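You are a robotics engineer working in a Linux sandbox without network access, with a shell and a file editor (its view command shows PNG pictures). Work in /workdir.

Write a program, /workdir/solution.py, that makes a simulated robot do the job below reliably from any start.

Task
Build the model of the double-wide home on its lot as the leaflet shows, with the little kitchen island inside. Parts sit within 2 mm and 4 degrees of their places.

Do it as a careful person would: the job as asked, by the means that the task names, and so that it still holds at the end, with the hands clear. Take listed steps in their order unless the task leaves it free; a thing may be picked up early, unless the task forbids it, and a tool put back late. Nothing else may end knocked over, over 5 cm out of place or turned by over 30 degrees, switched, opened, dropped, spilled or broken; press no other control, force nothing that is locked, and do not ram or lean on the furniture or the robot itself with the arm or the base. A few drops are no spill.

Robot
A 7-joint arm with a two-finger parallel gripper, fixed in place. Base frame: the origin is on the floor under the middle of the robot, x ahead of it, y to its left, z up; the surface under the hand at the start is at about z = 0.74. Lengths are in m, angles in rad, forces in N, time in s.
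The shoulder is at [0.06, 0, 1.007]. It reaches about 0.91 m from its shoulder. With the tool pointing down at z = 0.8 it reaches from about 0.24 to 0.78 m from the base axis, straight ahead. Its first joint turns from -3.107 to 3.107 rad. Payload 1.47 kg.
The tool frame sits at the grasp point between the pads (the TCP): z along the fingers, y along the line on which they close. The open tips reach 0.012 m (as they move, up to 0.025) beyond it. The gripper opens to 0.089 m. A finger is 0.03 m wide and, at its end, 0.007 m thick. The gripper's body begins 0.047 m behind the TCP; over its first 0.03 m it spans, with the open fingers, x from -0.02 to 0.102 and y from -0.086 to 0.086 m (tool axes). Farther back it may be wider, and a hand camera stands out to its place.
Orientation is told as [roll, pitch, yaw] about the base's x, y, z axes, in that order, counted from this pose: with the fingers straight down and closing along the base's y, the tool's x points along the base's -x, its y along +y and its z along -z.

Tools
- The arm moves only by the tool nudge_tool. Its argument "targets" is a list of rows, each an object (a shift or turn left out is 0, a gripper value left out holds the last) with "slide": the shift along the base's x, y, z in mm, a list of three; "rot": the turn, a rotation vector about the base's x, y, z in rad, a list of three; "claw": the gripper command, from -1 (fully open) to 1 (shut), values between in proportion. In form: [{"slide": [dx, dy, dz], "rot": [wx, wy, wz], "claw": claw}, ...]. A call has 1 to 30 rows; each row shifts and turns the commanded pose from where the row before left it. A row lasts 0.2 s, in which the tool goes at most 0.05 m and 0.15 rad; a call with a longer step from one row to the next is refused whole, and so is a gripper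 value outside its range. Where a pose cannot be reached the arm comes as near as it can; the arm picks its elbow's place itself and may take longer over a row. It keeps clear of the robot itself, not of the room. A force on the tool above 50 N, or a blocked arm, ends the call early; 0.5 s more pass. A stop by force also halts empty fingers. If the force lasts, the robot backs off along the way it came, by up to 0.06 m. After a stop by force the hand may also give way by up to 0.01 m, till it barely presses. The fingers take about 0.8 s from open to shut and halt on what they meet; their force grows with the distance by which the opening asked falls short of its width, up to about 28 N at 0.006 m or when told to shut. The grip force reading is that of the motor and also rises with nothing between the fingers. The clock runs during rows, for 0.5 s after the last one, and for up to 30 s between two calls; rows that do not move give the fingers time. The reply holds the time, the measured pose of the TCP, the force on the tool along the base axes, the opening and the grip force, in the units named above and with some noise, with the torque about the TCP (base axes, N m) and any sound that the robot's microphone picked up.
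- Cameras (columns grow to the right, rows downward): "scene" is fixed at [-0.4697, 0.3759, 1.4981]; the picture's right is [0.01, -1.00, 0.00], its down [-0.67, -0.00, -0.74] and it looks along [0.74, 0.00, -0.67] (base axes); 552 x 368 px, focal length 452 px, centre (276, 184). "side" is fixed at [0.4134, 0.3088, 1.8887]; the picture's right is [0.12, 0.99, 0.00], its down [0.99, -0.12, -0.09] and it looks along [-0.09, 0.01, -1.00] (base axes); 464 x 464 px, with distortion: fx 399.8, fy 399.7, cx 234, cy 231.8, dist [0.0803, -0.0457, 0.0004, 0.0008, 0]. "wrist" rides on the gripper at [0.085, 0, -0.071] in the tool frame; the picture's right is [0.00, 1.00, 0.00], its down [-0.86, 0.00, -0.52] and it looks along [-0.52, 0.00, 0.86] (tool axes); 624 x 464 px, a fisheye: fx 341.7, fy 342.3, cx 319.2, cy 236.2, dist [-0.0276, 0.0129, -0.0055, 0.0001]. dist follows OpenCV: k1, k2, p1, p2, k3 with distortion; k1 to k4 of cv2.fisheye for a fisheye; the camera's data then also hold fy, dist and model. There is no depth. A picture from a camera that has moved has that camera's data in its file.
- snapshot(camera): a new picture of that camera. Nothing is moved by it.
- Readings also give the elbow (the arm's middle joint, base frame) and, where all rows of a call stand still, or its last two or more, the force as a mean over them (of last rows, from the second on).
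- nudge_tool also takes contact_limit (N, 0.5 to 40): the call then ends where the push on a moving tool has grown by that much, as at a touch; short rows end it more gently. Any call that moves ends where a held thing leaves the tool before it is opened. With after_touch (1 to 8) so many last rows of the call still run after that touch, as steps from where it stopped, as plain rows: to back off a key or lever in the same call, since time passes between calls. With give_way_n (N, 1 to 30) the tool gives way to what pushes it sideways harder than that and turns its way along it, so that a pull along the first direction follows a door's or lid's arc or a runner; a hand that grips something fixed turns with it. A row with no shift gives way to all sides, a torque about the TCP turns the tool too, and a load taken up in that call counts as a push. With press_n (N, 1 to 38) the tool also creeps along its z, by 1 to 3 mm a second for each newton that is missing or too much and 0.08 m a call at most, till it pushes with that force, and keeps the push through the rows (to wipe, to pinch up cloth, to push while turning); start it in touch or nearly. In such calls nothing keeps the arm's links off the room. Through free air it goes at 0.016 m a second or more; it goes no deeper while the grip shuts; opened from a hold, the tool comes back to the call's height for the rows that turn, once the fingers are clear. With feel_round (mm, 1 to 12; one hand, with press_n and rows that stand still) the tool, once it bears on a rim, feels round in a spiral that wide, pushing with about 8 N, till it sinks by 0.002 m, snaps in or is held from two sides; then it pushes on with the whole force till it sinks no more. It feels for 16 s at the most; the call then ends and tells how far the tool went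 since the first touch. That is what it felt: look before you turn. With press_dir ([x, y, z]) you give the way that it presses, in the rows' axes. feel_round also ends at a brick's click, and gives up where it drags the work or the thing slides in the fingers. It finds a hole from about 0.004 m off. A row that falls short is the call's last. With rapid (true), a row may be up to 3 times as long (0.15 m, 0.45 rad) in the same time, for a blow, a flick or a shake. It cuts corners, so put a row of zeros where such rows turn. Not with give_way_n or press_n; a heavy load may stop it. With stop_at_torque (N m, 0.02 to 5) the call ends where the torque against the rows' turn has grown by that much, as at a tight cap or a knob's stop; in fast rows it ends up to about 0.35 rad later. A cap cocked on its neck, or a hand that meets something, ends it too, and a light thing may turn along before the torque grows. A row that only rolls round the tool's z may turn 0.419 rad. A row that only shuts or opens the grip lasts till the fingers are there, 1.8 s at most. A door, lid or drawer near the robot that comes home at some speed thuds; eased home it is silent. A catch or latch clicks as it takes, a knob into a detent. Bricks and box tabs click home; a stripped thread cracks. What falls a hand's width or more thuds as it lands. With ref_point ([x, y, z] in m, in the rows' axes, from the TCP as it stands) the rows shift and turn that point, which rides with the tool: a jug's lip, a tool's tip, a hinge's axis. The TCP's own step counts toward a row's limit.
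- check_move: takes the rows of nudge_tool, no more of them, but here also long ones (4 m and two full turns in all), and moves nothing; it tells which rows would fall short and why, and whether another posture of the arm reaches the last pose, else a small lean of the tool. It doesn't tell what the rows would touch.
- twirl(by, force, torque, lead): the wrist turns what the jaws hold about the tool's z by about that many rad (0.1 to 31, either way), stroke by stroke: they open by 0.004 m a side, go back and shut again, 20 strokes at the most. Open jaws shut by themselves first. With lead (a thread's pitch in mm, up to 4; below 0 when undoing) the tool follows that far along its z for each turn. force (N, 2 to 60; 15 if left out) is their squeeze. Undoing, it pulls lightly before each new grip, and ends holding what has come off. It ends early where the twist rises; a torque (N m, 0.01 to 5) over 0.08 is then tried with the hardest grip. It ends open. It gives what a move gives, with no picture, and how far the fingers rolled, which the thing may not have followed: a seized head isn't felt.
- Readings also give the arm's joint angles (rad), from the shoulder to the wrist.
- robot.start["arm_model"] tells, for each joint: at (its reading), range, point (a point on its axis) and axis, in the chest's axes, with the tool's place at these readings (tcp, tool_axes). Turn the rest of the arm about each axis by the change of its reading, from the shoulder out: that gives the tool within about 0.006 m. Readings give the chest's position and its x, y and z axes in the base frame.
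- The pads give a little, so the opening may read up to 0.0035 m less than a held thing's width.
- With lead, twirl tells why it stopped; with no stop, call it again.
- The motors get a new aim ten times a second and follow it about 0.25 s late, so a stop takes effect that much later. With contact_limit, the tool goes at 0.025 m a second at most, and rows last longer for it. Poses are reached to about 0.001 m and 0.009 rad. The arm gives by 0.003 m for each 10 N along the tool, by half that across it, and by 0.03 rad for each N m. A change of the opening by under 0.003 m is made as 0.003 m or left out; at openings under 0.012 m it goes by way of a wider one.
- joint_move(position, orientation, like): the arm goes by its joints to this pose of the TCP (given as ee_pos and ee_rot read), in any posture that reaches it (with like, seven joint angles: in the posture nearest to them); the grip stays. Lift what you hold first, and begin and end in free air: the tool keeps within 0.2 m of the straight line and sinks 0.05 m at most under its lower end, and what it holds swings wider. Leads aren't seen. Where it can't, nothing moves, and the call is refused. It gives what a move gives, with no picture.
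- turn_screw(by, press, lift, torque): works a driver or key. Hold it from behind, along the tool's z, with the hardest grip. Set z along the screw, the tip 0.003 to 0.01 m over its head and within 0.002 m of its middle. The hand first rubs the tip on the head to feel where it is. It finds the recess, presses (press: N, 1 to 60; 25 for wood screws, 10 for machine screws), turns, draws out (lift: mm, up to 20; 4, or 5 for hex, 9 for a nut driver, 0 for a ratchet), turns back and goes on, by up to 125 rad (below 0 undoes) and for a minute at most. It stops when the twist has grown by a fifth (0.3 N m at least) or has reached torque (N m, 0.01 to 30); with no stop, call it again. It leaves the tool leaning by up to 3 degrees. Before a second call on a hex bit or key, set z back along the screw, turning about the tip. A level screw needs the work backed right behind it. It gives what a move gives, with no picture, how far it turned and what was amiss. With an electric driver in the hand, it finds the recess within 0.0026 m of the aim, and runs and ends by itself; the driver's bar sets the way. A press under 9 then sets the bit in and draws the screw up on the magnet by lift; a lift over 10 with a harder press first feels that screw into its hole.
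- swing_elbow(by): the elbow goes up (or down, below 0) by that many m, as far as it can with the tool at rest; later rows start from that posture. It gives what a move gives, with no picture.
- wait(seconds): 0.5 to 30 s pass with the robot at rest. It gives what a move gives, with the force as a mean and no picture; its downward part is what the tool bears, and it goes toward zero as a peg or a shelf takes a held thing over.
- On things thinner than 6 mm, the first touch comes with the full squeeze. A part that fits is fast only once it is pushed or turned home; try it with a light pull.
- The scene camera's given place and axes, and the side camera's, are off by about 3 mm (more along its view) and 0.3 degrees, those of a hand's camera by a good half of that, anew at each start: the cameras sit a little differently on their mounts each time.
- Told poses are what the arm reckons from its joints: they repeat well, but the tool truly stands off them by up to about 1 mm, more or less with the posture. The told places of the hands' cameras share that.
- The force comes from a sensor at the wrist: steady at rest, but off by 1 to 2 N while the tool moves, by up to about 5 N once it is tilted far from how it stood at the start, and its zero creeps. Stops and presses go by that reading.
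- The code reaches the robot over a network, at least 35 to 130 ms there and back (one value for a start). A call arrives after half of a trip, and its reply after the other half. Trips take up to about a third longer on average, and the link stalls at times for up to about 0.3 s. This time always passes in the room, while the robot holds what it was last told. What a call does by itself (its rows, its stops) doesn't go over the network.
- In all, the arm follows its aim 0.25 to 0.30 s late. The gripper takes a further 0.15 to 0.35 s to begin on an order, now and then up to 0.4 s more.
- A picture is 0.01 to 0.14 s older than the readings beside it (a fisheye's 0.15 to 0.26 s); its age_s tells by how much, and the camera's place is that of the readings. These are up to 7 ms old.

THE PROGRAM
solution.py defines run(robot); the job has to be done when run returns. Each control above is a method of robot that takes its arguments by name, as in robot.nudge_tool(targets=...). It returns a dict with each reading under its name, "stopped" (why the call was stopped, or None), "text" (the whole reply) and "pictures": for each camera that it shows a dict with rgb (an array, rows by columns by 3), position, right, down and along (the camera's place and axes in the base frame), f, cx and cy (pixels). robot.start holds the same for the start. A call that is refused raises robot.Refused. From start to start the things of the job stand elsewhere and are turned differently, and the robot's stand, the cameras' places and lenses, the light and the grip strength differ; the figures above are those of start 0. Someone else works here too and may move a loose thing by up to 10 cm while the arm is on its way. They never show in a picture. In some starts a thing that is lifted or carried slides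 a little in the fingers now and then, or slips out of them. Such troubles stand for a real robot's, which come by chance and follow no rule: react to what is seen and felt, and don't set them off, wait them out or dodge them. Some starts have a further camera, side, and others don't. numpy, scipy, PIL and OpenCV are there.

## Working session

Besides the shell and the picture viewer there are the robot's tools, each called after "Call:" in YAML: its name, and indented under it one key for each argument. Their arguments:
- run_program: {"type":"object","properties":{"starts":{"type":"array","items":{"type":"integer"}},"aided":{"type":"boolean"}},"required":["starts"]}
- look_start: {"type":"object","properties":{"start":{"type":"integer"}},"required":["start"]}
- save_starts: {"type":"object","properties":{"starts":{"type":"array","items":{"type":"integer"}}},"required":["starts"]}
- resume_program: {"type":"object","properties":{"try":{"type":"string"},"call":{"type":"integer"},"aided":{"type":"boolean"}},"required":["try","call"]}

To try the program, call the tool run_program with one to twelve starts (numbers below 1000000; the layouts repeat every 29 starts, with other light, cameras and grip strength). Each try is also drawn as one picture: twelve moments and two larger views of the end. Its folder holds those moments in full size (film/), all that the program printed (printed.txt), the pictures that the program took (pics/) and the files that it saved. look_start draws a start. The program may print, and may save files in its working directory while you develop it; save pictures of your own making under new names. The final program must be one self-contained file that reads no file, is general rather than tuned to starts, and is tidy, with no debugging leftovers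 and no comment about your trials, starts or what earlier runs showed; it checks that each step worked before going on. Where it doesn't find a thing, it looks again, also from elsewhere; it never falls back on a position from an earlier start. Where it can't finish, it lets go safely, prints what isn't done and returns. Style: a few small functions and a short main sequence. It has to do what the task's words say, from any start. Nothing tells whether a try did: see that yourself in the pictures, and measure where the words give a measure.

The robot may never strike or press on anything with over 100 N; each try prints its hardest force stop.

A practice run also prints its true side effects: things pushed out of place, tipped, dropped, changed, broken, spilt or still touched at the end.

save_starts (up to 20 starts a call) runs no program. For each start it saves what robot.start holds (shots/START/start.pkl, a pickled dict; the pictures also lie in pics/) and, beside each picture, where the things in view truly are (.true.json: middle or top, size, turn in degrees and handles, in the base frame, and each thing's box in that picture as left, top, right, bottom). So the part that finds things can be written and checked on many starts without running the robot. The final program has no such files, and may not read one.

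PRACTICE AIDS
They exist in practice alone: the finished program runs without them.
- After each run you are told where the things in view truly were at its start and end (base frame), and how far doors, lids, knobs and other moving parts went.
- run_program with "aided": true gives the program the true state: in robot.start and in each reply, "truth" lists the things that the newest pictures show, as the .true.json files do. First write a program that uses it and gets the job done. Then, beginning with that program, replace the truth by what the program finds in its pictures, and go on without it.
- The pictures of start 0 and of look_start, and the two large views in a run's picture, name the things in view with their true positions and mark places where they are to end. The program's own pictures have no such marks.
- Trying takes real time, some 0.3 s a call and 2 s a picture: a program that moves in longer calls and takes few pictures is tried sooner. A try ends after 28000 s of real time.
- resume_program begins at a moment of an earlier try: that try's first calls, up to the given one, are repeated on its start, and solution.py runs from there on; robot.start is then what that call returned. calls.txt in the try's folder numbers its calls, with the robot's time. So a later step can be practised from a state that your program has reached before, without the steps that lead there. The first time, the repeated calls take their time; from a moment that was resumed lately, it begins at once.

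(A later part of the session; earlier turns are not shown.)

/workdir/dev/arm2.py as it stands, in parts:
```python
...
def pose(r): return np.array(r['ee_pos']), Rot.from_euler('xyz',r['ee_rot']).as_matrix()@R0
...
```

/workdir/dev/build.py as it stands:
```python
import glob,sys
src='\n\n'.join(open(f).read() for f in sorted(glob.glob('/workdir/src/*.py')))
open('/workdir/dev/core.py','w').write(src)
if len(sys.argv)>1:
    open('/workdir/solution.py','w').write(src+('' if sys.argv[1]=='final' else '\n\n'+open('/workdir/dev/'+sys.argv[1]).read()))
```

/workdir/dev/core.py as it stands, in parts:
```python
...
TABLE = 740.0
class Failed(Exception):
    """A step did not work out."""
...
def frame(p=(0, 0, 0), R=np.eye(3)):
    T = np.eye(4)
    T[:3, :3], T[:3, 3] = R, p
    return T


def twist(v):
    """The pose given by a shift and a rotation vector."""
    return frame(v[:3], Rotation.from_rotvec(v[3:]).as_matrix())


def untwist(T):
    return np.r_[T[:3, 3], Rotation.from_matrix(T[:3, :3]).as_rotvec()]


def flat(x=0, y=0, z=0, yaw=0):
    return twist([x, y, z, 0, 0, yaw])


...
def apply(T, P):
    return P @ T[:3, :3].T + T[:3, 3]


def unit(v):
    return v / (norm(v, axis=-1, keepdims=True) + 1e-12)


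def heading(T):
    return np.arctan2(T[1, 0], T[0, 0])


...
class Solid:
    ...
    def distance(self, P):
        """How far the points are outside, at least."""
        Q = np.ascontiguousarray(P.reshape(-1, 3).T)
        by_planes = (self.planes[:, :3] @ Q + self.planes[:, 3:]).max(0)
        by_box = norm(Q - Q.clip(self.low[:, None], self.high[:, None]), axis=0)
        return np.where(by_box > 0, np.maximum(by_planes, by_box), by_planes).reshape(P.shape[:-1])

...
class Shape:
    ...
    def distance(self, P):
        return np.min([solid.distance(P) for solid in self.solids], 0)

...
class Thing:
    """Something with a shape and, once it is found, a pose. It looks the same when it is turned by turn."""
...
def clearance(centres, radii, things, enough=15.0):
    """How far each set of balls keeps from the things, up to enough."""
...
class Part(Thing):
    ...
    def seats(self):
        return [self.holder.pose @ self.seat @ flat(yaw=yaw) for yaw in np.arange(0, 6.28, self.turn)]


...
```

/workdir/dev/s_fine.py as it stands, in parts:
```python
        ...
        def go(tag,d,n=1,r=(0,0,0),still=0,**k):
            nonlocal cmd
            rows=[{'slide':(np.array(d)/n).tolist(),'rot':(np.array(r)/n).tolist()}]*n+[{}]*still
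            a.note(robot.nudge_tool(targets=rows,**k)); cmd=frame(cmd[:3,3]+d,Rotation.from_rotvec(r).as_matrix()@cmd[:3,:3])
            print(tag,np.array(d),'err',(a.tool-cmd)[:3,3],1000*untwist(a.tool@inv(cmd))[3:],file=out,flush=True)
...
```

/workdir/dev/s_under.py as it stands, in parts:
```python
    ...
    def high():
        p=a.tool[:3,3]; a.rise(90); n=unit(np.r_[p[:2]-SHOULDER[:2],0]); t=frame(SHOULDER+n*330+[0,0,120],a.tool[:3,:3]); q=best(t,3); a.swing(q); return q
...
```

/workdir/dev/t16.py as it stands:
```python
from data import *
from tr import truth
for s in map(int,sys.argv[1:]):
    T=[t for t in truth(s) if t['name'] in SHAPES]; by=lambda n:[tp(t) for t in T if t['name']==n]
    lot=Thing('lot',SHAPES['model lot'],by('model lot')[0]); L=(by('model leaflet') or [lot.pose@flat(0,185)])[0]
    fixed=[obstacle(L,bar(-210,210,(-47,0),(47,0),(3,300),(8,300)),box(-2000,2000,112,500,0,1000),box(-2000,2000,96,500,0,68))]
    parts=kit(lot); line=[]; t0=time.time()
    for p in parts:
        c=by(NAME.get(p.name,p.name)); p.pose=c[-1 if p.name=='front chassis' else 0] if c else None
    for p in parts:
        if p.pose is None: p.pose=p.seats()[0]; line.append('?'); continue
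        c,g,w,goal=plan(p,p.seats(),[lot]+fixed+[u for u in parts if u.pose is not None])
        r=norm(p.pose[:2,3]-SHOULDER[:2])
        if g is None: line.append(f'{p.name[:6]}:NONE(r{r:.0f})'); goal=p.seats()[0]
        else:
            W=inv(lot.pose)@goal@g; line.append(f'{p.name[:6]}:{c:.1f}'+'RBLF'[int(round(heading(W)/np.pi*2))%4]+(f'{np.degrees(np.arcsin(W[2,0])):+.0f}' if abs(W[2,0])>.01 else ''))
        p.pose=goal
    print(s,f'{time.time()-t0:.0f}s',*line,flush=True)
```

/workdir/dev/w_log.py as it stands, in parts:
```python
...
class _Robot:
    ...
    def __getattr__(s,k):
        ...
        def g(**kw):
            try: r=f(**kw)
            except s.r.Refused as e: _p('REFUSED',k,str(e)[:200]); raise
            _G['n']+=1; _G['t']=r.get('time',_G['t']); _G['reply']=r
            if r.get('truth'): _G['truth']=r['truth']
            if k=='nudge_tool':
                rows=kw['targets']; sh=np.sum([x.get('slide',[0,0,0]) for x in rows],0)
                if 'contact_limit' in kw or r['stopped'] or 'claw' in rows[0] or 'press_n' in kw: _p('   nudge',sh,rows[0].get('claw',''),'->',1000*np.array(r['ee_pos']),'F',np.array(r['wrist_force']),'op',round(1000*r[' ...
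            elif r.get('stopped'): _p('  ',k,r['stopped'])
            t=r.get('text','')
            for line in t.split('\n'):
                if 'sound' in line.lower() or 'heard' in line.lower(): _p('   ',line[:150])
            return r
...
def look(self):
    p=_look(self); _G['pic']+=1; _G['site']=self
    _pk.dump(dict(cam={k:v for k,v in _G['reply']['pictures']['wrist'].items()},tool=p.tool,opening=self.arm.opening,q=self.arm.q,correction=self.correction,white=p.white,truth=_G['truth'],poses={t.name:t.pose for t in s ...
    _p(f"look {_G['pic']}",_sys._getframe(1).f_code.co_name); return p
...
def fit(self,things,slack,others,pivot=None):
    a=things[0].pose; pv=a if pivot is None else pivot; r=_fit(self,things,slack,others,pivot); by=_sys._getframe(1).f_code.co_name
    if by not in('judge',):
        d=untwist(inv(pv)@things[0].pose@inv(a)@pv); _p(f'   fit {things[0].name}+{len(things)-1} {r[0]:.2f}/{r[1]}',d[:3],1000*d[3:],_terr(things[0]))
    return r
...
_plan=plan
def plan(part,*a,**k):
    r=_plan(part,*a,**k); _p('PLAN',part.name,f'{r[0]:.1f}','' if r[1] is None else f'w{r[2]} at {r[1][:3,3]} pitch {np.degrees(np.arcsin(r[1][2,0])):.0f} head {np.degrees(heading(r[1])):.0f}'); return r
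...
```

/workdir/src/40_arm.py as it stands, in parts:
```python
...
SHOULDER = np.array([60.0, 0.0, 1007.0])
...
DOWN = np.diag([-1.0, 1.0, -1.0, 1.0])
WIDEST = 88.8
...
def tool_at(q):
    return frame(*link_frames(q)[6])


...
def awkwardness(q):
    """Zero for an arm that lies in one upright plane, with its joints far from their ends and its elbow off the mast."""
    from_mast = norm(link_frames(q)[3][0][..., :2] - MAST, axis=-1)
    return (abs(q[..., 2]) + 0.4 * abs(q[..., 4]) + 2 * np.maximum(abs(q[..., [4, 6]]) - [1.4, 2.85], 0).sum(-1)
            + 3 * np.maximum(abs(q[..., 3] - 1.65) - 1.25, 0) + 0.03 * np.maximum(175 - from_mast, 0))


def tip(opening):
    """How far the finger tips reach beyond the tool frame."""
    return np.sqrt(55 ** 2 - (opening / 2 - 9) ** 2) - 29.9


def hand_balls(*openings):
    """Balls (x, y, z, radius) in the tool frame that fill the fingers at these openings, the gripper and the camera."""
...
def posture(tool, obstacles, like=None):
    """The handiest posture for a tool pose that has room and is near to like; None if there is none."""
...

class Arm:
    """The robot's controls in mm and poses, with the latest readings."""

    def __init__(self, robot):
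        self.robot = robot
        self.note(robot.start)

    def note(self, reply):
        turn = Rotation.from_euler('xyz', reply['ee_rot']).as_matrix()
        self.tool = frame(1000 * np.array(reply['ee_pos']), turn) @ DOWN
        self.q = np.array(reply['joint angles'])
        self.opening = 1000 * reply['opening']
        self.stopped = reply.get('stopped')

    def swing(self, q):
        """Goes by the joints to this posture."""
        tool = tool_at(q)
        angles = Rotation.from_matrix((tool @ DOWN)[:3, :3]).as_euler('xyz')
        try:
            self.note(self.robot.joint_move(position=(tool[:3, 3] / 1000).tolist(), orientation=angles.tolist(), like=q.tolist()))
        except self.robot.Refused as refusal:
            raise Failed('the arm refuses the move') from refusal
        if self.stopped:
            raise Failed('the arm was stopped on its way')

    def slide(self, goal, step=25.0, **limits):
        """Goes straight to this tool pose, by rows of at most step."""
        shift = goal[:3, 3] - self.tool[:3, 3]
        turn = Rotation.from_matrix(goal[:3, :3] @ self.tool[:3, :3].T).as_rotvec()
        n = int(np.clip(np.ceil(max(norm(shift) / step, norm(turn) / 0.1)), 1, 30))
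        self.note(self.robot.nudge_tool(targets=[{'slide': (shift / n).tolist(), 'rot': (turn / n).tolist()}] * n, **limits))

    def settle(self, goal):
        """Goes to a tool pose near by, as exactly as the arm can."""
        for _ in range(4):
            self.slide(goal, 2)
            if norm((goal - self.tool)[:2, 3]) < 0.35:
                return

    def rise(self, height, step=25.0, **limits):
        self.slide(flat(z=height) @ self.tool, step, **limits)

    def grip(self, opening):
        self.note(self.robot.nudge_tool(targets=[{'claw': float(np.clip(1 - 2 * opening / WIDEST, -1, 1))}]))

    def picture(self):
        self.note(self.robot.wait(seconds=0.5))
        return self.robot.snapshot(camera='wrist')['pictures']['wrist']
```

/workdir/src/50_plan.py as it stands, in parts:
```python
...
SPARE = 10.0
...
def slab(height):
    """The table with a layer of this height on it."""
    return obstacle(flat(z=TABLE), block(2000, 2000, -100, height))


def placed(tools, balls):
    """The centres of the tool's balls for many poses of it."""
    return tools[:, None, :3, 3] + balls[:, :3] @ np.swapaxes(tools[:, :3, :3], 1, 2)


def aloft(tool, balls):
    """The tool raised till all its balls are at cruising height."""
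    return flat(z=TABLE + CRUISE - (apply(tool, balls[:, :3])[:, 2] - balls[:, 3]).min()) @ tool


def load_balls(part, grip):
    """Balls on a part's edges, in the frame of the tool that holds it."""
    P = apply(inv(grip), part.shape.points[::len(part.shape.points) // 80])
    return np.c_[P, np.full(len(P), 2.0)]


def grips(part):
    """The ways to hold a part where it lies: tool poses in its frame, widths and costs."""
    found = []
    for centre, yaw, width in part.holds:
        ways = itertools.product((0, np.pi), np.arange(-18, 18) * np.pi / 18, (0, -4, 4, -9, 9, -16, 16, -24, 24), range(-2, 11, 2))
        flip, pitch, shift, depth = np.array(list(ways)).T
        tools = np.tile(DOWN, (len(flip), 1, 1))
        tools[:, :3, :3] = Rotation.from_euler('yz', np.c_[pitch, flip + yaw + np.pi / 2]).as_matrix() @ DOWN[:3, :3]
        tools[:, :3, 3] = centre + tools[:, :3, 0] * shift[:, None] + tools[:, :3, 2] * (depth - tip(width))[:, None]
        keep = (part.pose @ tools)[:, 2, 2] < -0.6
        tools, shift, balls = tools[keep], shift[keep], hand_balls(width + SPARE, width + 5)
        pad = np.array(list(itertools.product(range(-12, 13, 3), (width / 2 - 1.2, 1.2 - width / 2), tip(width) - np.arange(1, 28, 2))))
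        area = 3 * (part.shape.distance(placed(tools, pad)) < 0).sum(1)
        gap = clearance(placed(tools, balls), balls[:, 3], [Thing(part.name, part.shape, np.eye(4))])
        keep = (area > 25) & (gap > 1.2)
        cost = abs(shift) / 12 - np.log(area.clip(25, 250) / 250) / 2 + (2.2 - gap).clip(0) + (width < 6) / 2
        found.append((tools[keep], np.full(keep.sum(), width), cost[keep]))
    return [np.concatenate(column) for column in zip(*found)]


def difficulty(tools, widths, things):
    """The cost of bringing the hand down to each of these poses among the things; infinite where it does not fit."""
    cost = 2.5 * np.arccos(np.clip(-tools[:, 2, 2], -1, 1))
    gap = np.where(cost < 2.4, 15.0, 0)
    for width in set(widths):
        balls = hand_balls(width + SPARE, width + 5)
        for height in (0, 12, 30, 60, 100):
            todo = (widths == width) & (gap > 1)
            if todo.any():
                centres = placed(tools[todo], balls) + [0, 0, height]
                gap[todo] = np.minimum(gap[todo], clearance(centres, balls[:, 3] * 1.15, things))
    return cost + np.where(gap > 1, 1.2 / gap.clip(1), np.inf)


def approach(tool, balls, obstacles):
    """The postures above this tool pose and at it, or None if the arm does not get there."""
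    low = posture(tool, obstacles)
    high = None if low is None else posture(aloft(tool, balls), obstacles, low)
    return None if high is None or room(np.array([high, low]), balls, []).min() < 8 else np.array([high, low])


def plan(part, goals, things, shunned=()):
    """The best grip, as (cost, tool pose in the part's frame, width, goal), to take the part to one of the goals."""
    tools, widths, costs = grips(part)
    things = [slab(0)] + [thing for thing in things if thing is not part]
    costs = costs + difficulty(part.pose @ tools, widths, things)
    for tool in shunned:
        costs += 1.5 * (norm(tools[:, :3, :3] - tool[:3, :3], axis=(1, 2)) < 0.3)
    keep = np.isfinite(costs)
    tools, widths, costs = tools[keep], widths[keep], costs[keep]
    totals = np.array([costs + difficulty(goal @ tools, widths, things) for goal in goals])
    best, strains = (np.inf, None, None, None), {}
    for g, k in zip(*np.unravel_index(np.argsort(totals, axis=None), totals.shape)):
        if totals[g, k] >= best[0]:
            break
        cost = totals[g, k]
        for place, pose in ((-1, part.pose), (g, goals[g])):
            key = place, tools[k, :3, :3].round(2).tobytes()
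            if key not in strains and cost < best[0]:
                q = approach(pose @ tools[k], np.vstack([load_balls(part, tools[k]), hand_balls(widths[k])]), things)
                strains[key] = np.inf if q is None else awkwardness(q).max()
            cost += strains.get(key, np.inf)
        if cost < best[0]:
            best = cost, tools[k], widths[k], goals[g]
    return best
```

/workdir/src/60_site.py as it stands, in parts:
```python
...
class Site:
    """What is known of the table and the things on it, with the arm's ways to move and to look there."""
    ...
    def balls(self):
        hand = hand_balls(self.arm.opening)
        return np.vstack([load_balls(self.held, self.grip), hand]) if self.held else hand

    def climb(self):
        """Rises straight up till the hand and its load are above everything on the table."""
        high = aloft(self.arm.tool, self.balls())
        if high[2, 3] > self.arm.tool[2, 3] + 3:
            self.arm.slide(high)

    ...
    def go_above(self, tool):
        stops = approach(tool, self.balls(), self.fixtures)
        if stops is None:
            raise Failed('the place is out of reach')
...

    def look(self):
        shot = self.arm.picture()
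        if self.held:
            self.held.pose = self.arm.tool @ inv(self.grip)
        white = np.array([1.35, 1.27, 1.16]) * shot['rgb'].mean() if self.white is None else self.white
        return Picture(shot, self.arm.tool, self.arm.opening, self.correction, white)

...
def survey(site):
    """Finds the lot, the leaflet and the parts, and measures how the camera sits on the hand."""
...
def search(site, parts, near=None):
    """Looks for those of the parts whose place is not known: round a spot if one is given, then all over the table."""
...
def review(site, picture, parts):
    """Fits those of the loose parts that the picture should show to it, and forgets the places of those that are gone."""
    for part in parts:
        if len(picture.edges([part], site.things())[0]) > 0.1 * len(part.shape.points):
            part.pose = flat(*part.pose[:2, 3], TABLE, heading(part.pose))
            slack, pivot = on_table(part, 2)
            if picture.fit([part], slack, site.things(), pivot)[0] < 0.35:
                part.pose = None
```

```bash
cd /workdir && export OMP_NUM_THREADS=1 OPENBLAS_NUM_THREADS=1 && python3 - <<'E'
def sub(f,a,b):
    s=open(f).read(); assert a in s,(f,a); open(f,'w').write(s.replace(a,b))
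s=open('src/40_arm.py').read()
s=s[:s.index('class Arm:')]+'''class Arm:
    """The robot's controls in mm and poses, with the latest readings and the pose that the tool is aimed at."""

    def __init__(self, robot):
        self.robot, self.aim, self.width = robot, None, 0.0
        self.note(robot.start)

    def note(self, reply):
        """Takes in the readings. The width is that of what the fingers are meant to hold."""
        turn = Rotation.from_euler('xyz', reply['ee_rot']).as_matrix()
        self.tool = frame(1000 * np.array(reply['ee_pos']), turn) @ DOWN
        self.q = np.array(reply['joint angles'])
        self.opening = 1000 * reply['opening']
        self.stopped = reply.get('stopped')
        if self.aim is None or self.stopped or norm((self.aim - self.tool)[:3, 3]) > 5:
            self.aim = self.tool
        if self.width and (self.opening < self.width / 2 or 'left the tool' in (self.stopped or '')):
            self.width = 0.0
            raise Failed('it slipped out of the fingers')

    def swing(self, q):
        """Goes by the joints to this posture."""
        tool = tool_at(q)
        angles = Rotation.from_matrix((tool @ DOWN)[:3, :3]).as_euler('xyz')
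        try:
            reply = self.robot.joint_move(position=(tool[:3, 3] / 1000).tolist(), orientation=angles.tolist(), like=q.tolist())
        except self.robot.Refused as refusal:
            raise Failed('the arm refuses the move') from refusal
        self.aim = tool
        self.note(reply)
        if self.stopped:
            raise Failed('the arm was stopped on its way')

    def slide(self, goal, step=25.0, **limits):
        """Goes straight to this tool pose, by rows of at most step."""
        shift = goal[:3, 3] - self.aim[:3, 3]
        turn = Rotation.from_matrix(goal[:3, :3] @ self.aim[:3, :3].T).as_rotvec()
        n = int(np.clip(np.ceil(max(norm(shift) / step, norm(turn) / 0.1)), 1, 30))
        self.aim = goal
        self.note(self.robot.nudge_tool(targets=[{'slide': (shift / n).tolist(), 'rot': (turn / n).tolist()}] * n, **limits))

    def settle(self, goal):
        """Goes to a tool pose near by, as exactly as the arm can."""
        self.slide(goal, 2)
        for _ in range(2):
            miss = (self.tool - goal)[:2, 3]
            if norm(miss) > 0.5:
                self.aim = flat(*(0.6 * miss)) @ self.aim
                self.slide(goal)

    def rise(self, height, step=25.0):
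        self.slide(flat(z=height) @ self.aim, step)

    def open(self, opening):
        self.width = 0.0
        self.note(self.robot.nudge_tool(targets=[{'claw': float(np.clip(1 - 2 * opening / WIDEST, -1, 1))}]))

    def picture(self):
        self.note(self.robot.wait(seconds=0.5))
        return self.robot.snapshot(camera='wrist')['pictures']['wrist']
'''
open('src/40_arm.py','w').write(s)

s=open('src/50_plan.py').read()
old=s[s.index('def grips('):s.index('def difficulty(')]
new='''def grips(part):
    """The ways to hold a part where it lies: tool poses in its frame, widths and costs. Deep, central grips are best."""
    found = []
    for centre, yaw, width in part.holds:
        ways = itertools.product((0, np.pi), np.arange(-18, 18) * np.pi / 18, (0, -4, 4, -9, 9, -16, 16, -24, 24), range(-2, 17, 2))
        flip, pitch, shift, depth = np.array(list(ways)).T
        tools = np.tile(DOWN, (len(flip), 1, 1))
        tools[:, :3, :3] = Rotation.from_euler('yz', np.c_[pitch, flip + yaw + np.pi / 2]).as_matrix() @ DOWN[:3, :3]
        tools[:, :3, 3] = centre + tools[:, :3, 0] * shift[:, None] + tools[:, :3, 2] * (depth - tip(width))[:, None]
        keep = (part.pose @ tools)[:, 2, 2] < -0.6
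        tools, shift = tools[keep], shift[keep]
        pad = np.array(list(itertools.product(range(-12, 13, 4), (width / 2 - 1.2, 1.2 - width / 2), range(1, 24, 2))))
        touching = part.shape.distance(placed(tools, pad * [1, 1, -1] + [0, 0, tip(width)])) < 0
        area, overlap = 4 * touching.sum(1), (touching * pad[:, 2]).max(1)
        cost = abs(shift) / 12 - np.log(area.clip(25, 250) / 250) / 2 + (19 - overlap).clip(0) / 15 + (width < 6) / 2
        found.append((tools[area > 25], np.full((area > 25).sum(), width), cost[area > 25]))
    return [np.concatenate(column) for column in zip(*found)]


def lean(tools):
    return np.arccos(np.clip(-tools[..., 2, 2], -1, 1))


def snugness(tools, widths, part):
    """The cost of how near the open hand comes to the part that it is to hold."""
    gap = np.zeros(len(tools))
    for width in set(widths):
        balls = hand_balls(width + SPARE, width + 5)
        gap[widths == width] = clearance(placed(part.pose @ tools[widths == width], balls), balls[:, 3], [part], 3.0)
    return np.where(gap > 1.2, (2.2 - gap).clip(0), np.inf)


'''
s=s.replace(old,new)
s=s.replace("""    cost = 2.5 * np.arccos(np.clip(-tools[:, 2, 2], -1, 1))
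    gap = np.where(cost < 2.4, 15.0, 0)
""","""    gap = np.where(lean(tools) < 0.96, 15.0, 0)
""").replace("return cost + np.where(gap > 1, 1.2 / gap.clip(1), np.inf)","return 2.5 * lean(tools) + np.where(gap > 1, 1.2 / gap.clip(1), np.inf)")
s=s[:s.index('def plan(')]+'''def plan(part, goals, things, shunned=()):
    """The best grip, as (cost, tool pose in the part's frame, width, goal), to take the part to one of the goals."""
    tools, widths, costs = grips(part)
    for tool in shunned:
        costs += 1.5 * (norm(tools[:, :3, :3] - tool[:3, :3], axis=(1, 2)) < 0.3)
    things = [slab(0)] + [thing for thing in things if thing is not part]
    least = costs + 2.5 * (lean(part.pose @ tools) + np.min([lean(goal @ tools) for goal in goals], 0))
    best, strains = (np.inf, None, None, None), {}

    def strain(place, k):
        key = place.tobytes(), tools[k, :3, :3].round(2).tobytes()
        if key not in strains:
            q = approach(place @ tools[k], np.vstack([load_balls(part, tools[k]), hand_balls(widths[k])]), things)
            strains[key] = np.inf if q is None else awkwardness(q).max()
        return strains[key]

    for batch in np.array_split(np.argsort(least), len(least) // 100 + 1):
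        batch = batch[least[batch] < best[0]]
        taking = costs[batch] + snugness(tools[batch], widths[batch], part) + difficulty(part.pose @ tools[batch], widths[batch], things)
        batch, taking = batch[taking < best[0]], taking[taking < best[0]]
        for goal in goals:
            for k, cost in zip(batch, taking + difficulty(goal @ tools[batch], widths[batch], things)):
                for place in (part.pose, goal):
                    cost += strain(place, k) if cost < best[0] else 0
                if cost < best[0]:
                    best = cost, tools[k], widths[k], goal
    return best
'''
open('src/50_plan.py','w').write(s)

s=open('src/60_site.py').read()
s=s.replace("""            part.pose = flat(*part.pose[:2, 3], TABLE, heading(part.pose))
""","")
s=s.replace("""        hand = hand_balls(self.arm.opening)
        return np.vstack([load_balls(self.held, self.grip), hand]) if self.held else hand
""","""        hand = hand_balls(self.arm.opening)
        return np.vstack([load_balls(self.held, self.grip), hand]) if self.arm.width else hand
""").replace("""        if self.held:
            self.held.pose""","""        if self.arm.width:
            self.held.pose""")
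s=s.replace("high = aloft(self.arm.tool, self.balls())","high = aloft(self.arm.aim, self.balls())")
open('src/60_site.py','w').write(s)
E
cat > src/70_job.py <<'E'
# ---------------------------------------------------------------- handling a part

def descend(site, tool):
    """Goes over a tool pose and straight down to it, and stops at a touch."""
    arm = site.arm
    if norm((tool - arm.aim)[:2, 3]) > 1.5:
        arm.slide(flat(z=arm.aim[2, 3] - tool[2, 3]) @ tool)
    arm.slide(tool, 5, contact_limit=4)
    if arm.stopped:
        raise Failed('the hand met something on its way')


def pick(site, part, grip, width):
    """Takes the part up with this grip."""
    arm = site.arm
    near = [other for other in site.parts if other not in site.built and other.pose is not None
            and other.shape.distance(apply(inv(other.pose), part.pose[:3, 3])) < 130]
    site.climb()
    arm.open(width + SPARE)
    site.go_above(part.pose @ grip)
    for height in (30, 0, None):
        review(site, site.look(), near)
        if any(other.pose is None for other in near):
            raise Failed('something has been moved')
        if height is not None:
            descend(site, flat(z=height) @ part.pose @ grip)
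    miss = untwist(inv(part.pose @ grip) @ arm.tool)
    if norm(miss[:3]) > 4:
        raise Failed('the fingers are not round it')
    site.held, site.grip = part, grip @ twist(miss * [1, 0, 1, 0, 1, 0])
    arm.open(0)
    if not -4 < arm.opening - width < 2:
        raise Failed('the fingers did not close on it')
    arm.width = arm.opening
    arm.rise(15, 5)


def release(site):
    site.held.pose = site.arm.tool @ inv(site.grip)
    site.arm.open(site.arm.opening + SPARE)
    site.arm.rise(20, 5)


def sight_building(site, picture, pivot):
    """Fits the lot and all that is built on it to the picture."""
    level = flat(*site.lot.pose[:2, 3], TABLE, heading(site.lot.pose)) @ inv(site.lot.pose)
    for thing in site.built:
        thing.pose = level @ thing.pose
    support, _ = picture.fit(site.built, (1.5, 1.5, 1, 0.004, 0.004, 0.008), site.things(), pivot)
    if support < 0.35:
        raise Failed('the lot is not where it was')


def sight_load(site, picture):
    """Measures how the held part sits in the fingers, where it may have slid."""
    tool, part = site.arm.tool, site.held
    slid = Thing(part.name, part.shape, part.pose)
    others = [thing for thing in site.things() if thing is not part]
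    support = picture.fit([part], (0.3, 0.4, 0.08, 0.003, 0.001, 0.003), others, tool)[0]
    better = picture.fit([slid], (3, 0.4, 4, 0.003, 0.06, 0.003), others, tool)[0]
    if max(support, better) < 0.4:
        raise Failed('it does not sit in the fingers as it did')
    site.grip = inv(slid.pose if better > support + 0.15 else part.pose) @ tool


def insert(site, part, which):
    """Brings the held part to this one of its seats, pushes it home and lets go."""
    arm = site.arm

    def above(height, aside=0.0):
        return frame(site.lot.pose[:3, :3] @ [0, aside, height]) @ part.seats()[which] @ site.grip

    def sight():
        picture = site.look()
        sight_building(site, picture, part.seats()[which])
        if part.holder is not site.lot:
            picture.fit([part.holder], (0.4, 0.4, 0.2, 0.002, 0.002, 0.003), site.things())
        sight_load(site, picture)

    site.go_above(above(0, part.aside))
    sight()
    descend(site, above(part.hover, part.aside))
    sight()
    for along, across in ((0, 0), (0, 0), (1, 0), (-1, 0), (0, 1), (0, -1), (2, 0), (-2, 0)):
        arm.slide(above(part.hover), 2)
        sight()
        offset = frame(unit(arm.tool[:3, 0] * [1, 1, 0]) * along + arm.tool[:3, 1] * across)
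        arm.settle(offset @ above(part.hover - 2))
        arm.slide(offset @ above(-1.5), 1.2, contact_limit=6)
        if arm.tool[2, 3] - above(0)[2, 3] < 2:
            return release(site)
    raise Failed('it does not go home')


def check_seat(site, part, which):
    """Looks whether the part sits in its place."""
    picture = site.look()
    sight_building(site, picture, part.seats()[which])
    part.pose = part.seats()[which]
    support, _ = picture.fit([part], (1.2, 1.2, 1.2, 0.015, 0.015, 0.015), site.things())
    off = untwist(inv(part.seats()[which]) @ part.pose)
    if support < 0.3 or norm(off[:3]) > 1.8 or norm(off[3:]) > 0.06:
        raise Failed('it does not sit in its place')
    part.pose = part.seats()[which]
    site.built.append(part)


def free_places(site, part):
    """Poses on the bare table at which the part has room all round."""
    others = [thing for thing in site.things() + site.fixtures if thing is not part]
    spots = [site.table @ flat(x, y) for x in range(-480, 420, 30) for y in (-220, -180, -140)]
    gaps = clearance(np.array([spot[None, :3, 3] for spot in spots]), 0, others, part.shape.high[0] + 70)
    best = max(zip(gaps, spots), key=lambda pair: pair[0] - 0.05 * abs(norm(pair[1][:2, 3] - SHOULDER[:2]) - 480))[1]
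    return [best @ flat(yaw=yaw) for yaw in np.arange(0, 6.28, np.pi / 4)]


def set_down(site, place):
    """Lays the held part on the table."""
    site.go_above(place @ site.grip)
    sight_load(site, site.look())
    descend(site, flat(z=10) @ place @ site.grip)
    site.arm.slide(flat(z=-2) @ place @ site.grip, 1.2, contact_limit=4)
    release(site)
    site.held.pose = place


# ---------------------------------------------------------------- the job

def advance(site, part):
    """Takes the part to its seat, or else to a free place from which one grip will do that."""
    things = site.things() + site.fixtures
    cost, grip, width, seat = plan(part, part.seats(), things)
    if cost < 5.5:
        which = int(np.argmin([norm(seat - one) for one in part.seats()]))
        pick(site, part, grip, width)
        insert(site, part, which)
        return check_seat(site, part, which)
    cost, grip, width, place = plan(part, free_places(site, part), things)
    if grip is None:
        raise Failed('there is no way to grip it')
    pick(site, part, grip, width)
    set_down(site, place)


def recover(site, part):
    """Frees the hand after a mishap, and finds the part and whatever else has moved."""
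    arm = site.arm
    if arm.width:
        with contextlib.suppress(Failed):
            site.climb()
            place = min(free_places(site, part), key=lambda place: norm((place @ site.grip - arm.tool)[:3, :3]))
            set_down(site, place)
    if not arm.width:
        spot, part.pose = arm.tool[:3, 3], None
        arm.open(max(arm.opening, 30))
        search(site, site.parts, spot)


def install(site, part):
    """Builds the part in, with several tries, and tells whether that worked."""
    for _ in range(7):
        try:
            if part.pose is not None and not site.arm.width:
                advance(site, part)
        except Failed as why:
            print(f'{part.name}: {why}')
            recover(site, part)
    return part in site.built


def run(robot):
    site = Site(robot)
    site.arm.rise(max(1100 - site.arm.tool[2, 3], 0))
    survey(site)
    for part in site.parts:
        if not install(site, part):
            break
    site.climb()
    print('Not done:', [part.name for part in site.parts if part not in site.built])
E
sed -i 's/if part.pose is not None and not site.arm.width:/if part.pose is not None and part not in site.built and not site.arm.width:/' src/70_job.py
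sed -i "s/held=self.held and self.held.name/held=self.arm.width and self.held.name/; s/if 'sound' in line.lower() or 'heard' in line.lower()/if any(w in line.lower() for w in('sound','heard','thud','click','microphone'))/" dev/w_log.py
python3 dev/build.py w_log.py;  python3 dev/t16.py 9 0
```

```text
9 4s back c:2.4F front :1.6B grey s:1.7F cream :0.8B island:3.3F-10 chimne:2.4F-10 cooler:1.4B ridge :1.8R porch:2.3B+10 stairw:3.2B canopy:0.9B sign:0.8L tree:1.3B-10
0 4s back c:3.1F front :1.7B grey s:2.7F cream :0.9B island:NONE(r757) chimne:2.3F cooler:2.1B+10 ridge :2.4R porch:2.4B stairw:3.1B canopy:5.8F-30 sign:0.9R tree:0.2L
```

```bash
cd /workdir; ls; wc -l src/*.py; ls runs | tail -5; cat dev/tv.sh; cat dev/build.py; cat dev/w_log.py
```

```text
dev
pics
runs
shots
solution.py
src
start0
view
   21 src/00_head.py
  167 src/10_geometry.py
  142 src/20_kit.py
  273 src/30_vision.py
  210 src/40_arm.py
  106 src/50_plan.py
  122 src/60_site.py
  179 src/70_job.py
 1220 total
010_start55
011_start9
012_start9
013_start9
014_start9
#!/bin/bash
# tv.sh run [grep pattern]
cat $(ls -d /workdir/runs/$1* | tail -1)/trace.txt | sed 's/stopped in row \([0-9]*\): the force on the tool changed.*/TOUCH\1/; s/truth-est/T/; s/  */ /g; s/\[ /[/g; s/^\[\([0-9]*\) t[0-9]* c[0-9]*\]/\1/' | grep -E "${2:-.}"
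import glob,sys
src='\n\n'.join(open(f).read() for f in sorted(glob.glob('/workdir/src/*.py')))
open('/workdir/dev/core.py','w').write(src)
if len(sys.argv)>1:
    open('/workdir/solution.py','w').write(src+('' if sys.argv[1]=='final' else '\n\n'+open('/workdir/dev/'+sys.argv[1]).read()))
# ---- development logging wrapper
import pickle as _pk, time as _tm, sys as _sys
np.set_printoptions(precision=2,suppress=True,linewidth=170)
_NAME={'back chassis':'model chassis','front chassis':'model chassis','grey section':'grey model section','cream section':'cream model section','island':'model island','porch':'model porch','stairway':'model stairway','canopy':'porch canopy','sign':'yard sign','tree':'model tree','lot':'model lot','leaflet':'model leaflet'}
_G=dict(n=0,t=0,site=None,truth=None,reply=None,pic=-1)
_out=open('trace.txt','w')
def _p(*a): print(f"[{_G['n']} t{_G['t']:.0f} c{_tm.process_time():.0f}]",*a,file=_out,flush=True)
class _Robot:
    def __init__(s,r): s.r=r; s.start=r.start; s.Refused=r.Refused
    def __getattr__(s,k):
        f=getattr(s.r,k)
        def g(**kw):
            try: r=f(**kw)
            except s.r.Refused as e: _p('REFUSED',k,str(e)[:200]); raise
            _G['n']+=1; _G['t']=r.get('time',_G['t']); _G['reply']=r
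            if r.get('truth'): _G['truth']=r['truth']
            if k=='nudge_tool':
                rows=kw['targets']; sh=np.sum([x.get('slide',[0,0,0]) for x in rows],0)
                if 'contact_limit' in kw or r['stopped'] or 'claw' in rows[0] or 'press_n' in kw: _p('   nudge',sh,rows[0].get('claw',''),'->',1000*np.array(r['ee_pos']),'F',np.array(r['wrist_force']),'op',round(1000*r['opening'],1),r['stopped'] or '')
            elif r.get('stopped'): _p('  ',k,r['stopped'])
            t=r.get('text','')
            for line in t.split('\n'):
                if any(w in line.lower() for w in('sound','heard','thud','click','microphone')): _p('   ',line[:150])
            return r
        return g
def _terr(th):
    c=[t for t in _G['truth'] or [] if t['name']==_NAME.get(th.name,th.name)]
    if not c or th.pose is None: return ''
    mid=apply(th.pose,(th.shape.low+th.shape.high)/2); t=min(c,key=lambda t:norm(1000*np.array(t['centre'])-mid))
    per=np.degrees(th.turn); return f"truth-est {1000*np.array(t['centre'])-mid} yaw {(t['yaw']-np.degrees(heading(th.pose))+per/2)%per-per/2:.1f} tilt {t['tilt']}"
_look=Site.look
def look(self):
    p=_look(self); _G['pic']+=1; _G['site']=self
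    _pk.dump(dict(cam={k:v for k,v in _G['reply']['pictures']['wrist'].items()},tool=p.tool,opening=self.arm.opening,q=self.arm.q,correction=self.correction,white=p.white,truth=_G['truth'],poses={t.name:t.pose for t in self.things()},built=[t.name for t in self.built],held=self.arm.width and self.held.name,by=_sys._getframe(1).f_code.co_name),open(f"look{_G['pic']:03d}.pkl",'wb'))
    _p(f"look {_G['pic']}",_sys._getframe(1).f_code.co_name); return p
Site.look=look
_fit=Picture.fit
def fit(self,things,slack,others,pivot=None):
    a=things[0].pose; pv=a if pivot is None else pivot; r=_fit(self,things,slack,others,pivot); by=_sys._getframe(1).f_code.co_name
    if by not in('judge',):
        d=untwist(inv(pv)@things[0].pose@inv(a)@pv); _p(f'   fit {things[0].name}+{len(things)-1} {r[0]:.2f}/{r[1]}',d[:3],1000*d[3:],_terr(things[0]))
    return r
Picture.fit=fit
_judge=judge
def judge(thing,pictures,others):
    a=thing.pose; r=_judge(thing,pictures,others)
    if _sys._getframe(1).f_code.co_name!='identify': _p(f'   judge {thing.name} {r:.2f}',untwist(inv(a)@thing.pose)[[0,1,2,5]],_terr(thing))
    return r
_identify=identify
def identify(things,*a,**k):
    r=_identify(things,*a,**k)
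    for t in things: _p('   identify',t.name,'-' if t.pose is None else t.pose[:3,3],_terr(t))
    return r
_plan=plan
def plan(part,*a,**k):
    r=_plan(part,*a,**k); _p('PLAN',part.name,f'{r[0]:.1f}','' if r[1] is None else f'w{r[2]} at {r[1][:3,3]} pitch {np.degrees(np.arcsin(r[1][2,0])):.0f} head {np.degrees(heading(r[1])):.0f}'); return r
plan.__name__='plan'
_cal=calibrate
def calibrate(*a): X=_cal(*a); v=untwist(X); _p('CALIB',v[:3],1000*v[3:]); return X
_init=Failed.__init__
def _finit(self,*a): _init(self,*a); _p('FAILED',*a)
Failed.__init__=_finit
_slide=Arm.slide
def slide(self,goal,*a,**k):
    d=untwist(goal@inv(self.tool)); sh=(goal-self.tool)[:3,3]; _slide(self,goal,*a,**k)
    if _sys._getframe(1).f_code.co_name in('settle','insert'): _p('     slide',_sys._getframe(1).f_code.co_name,sh,'left',(goal-self.tool)[:3,3],1000*untwist(goal@inv(self.tool))[3:])
Arm.slide=slide
_run=run
def run(robot):
    _run(_Robot(robot)); _p('END')
```

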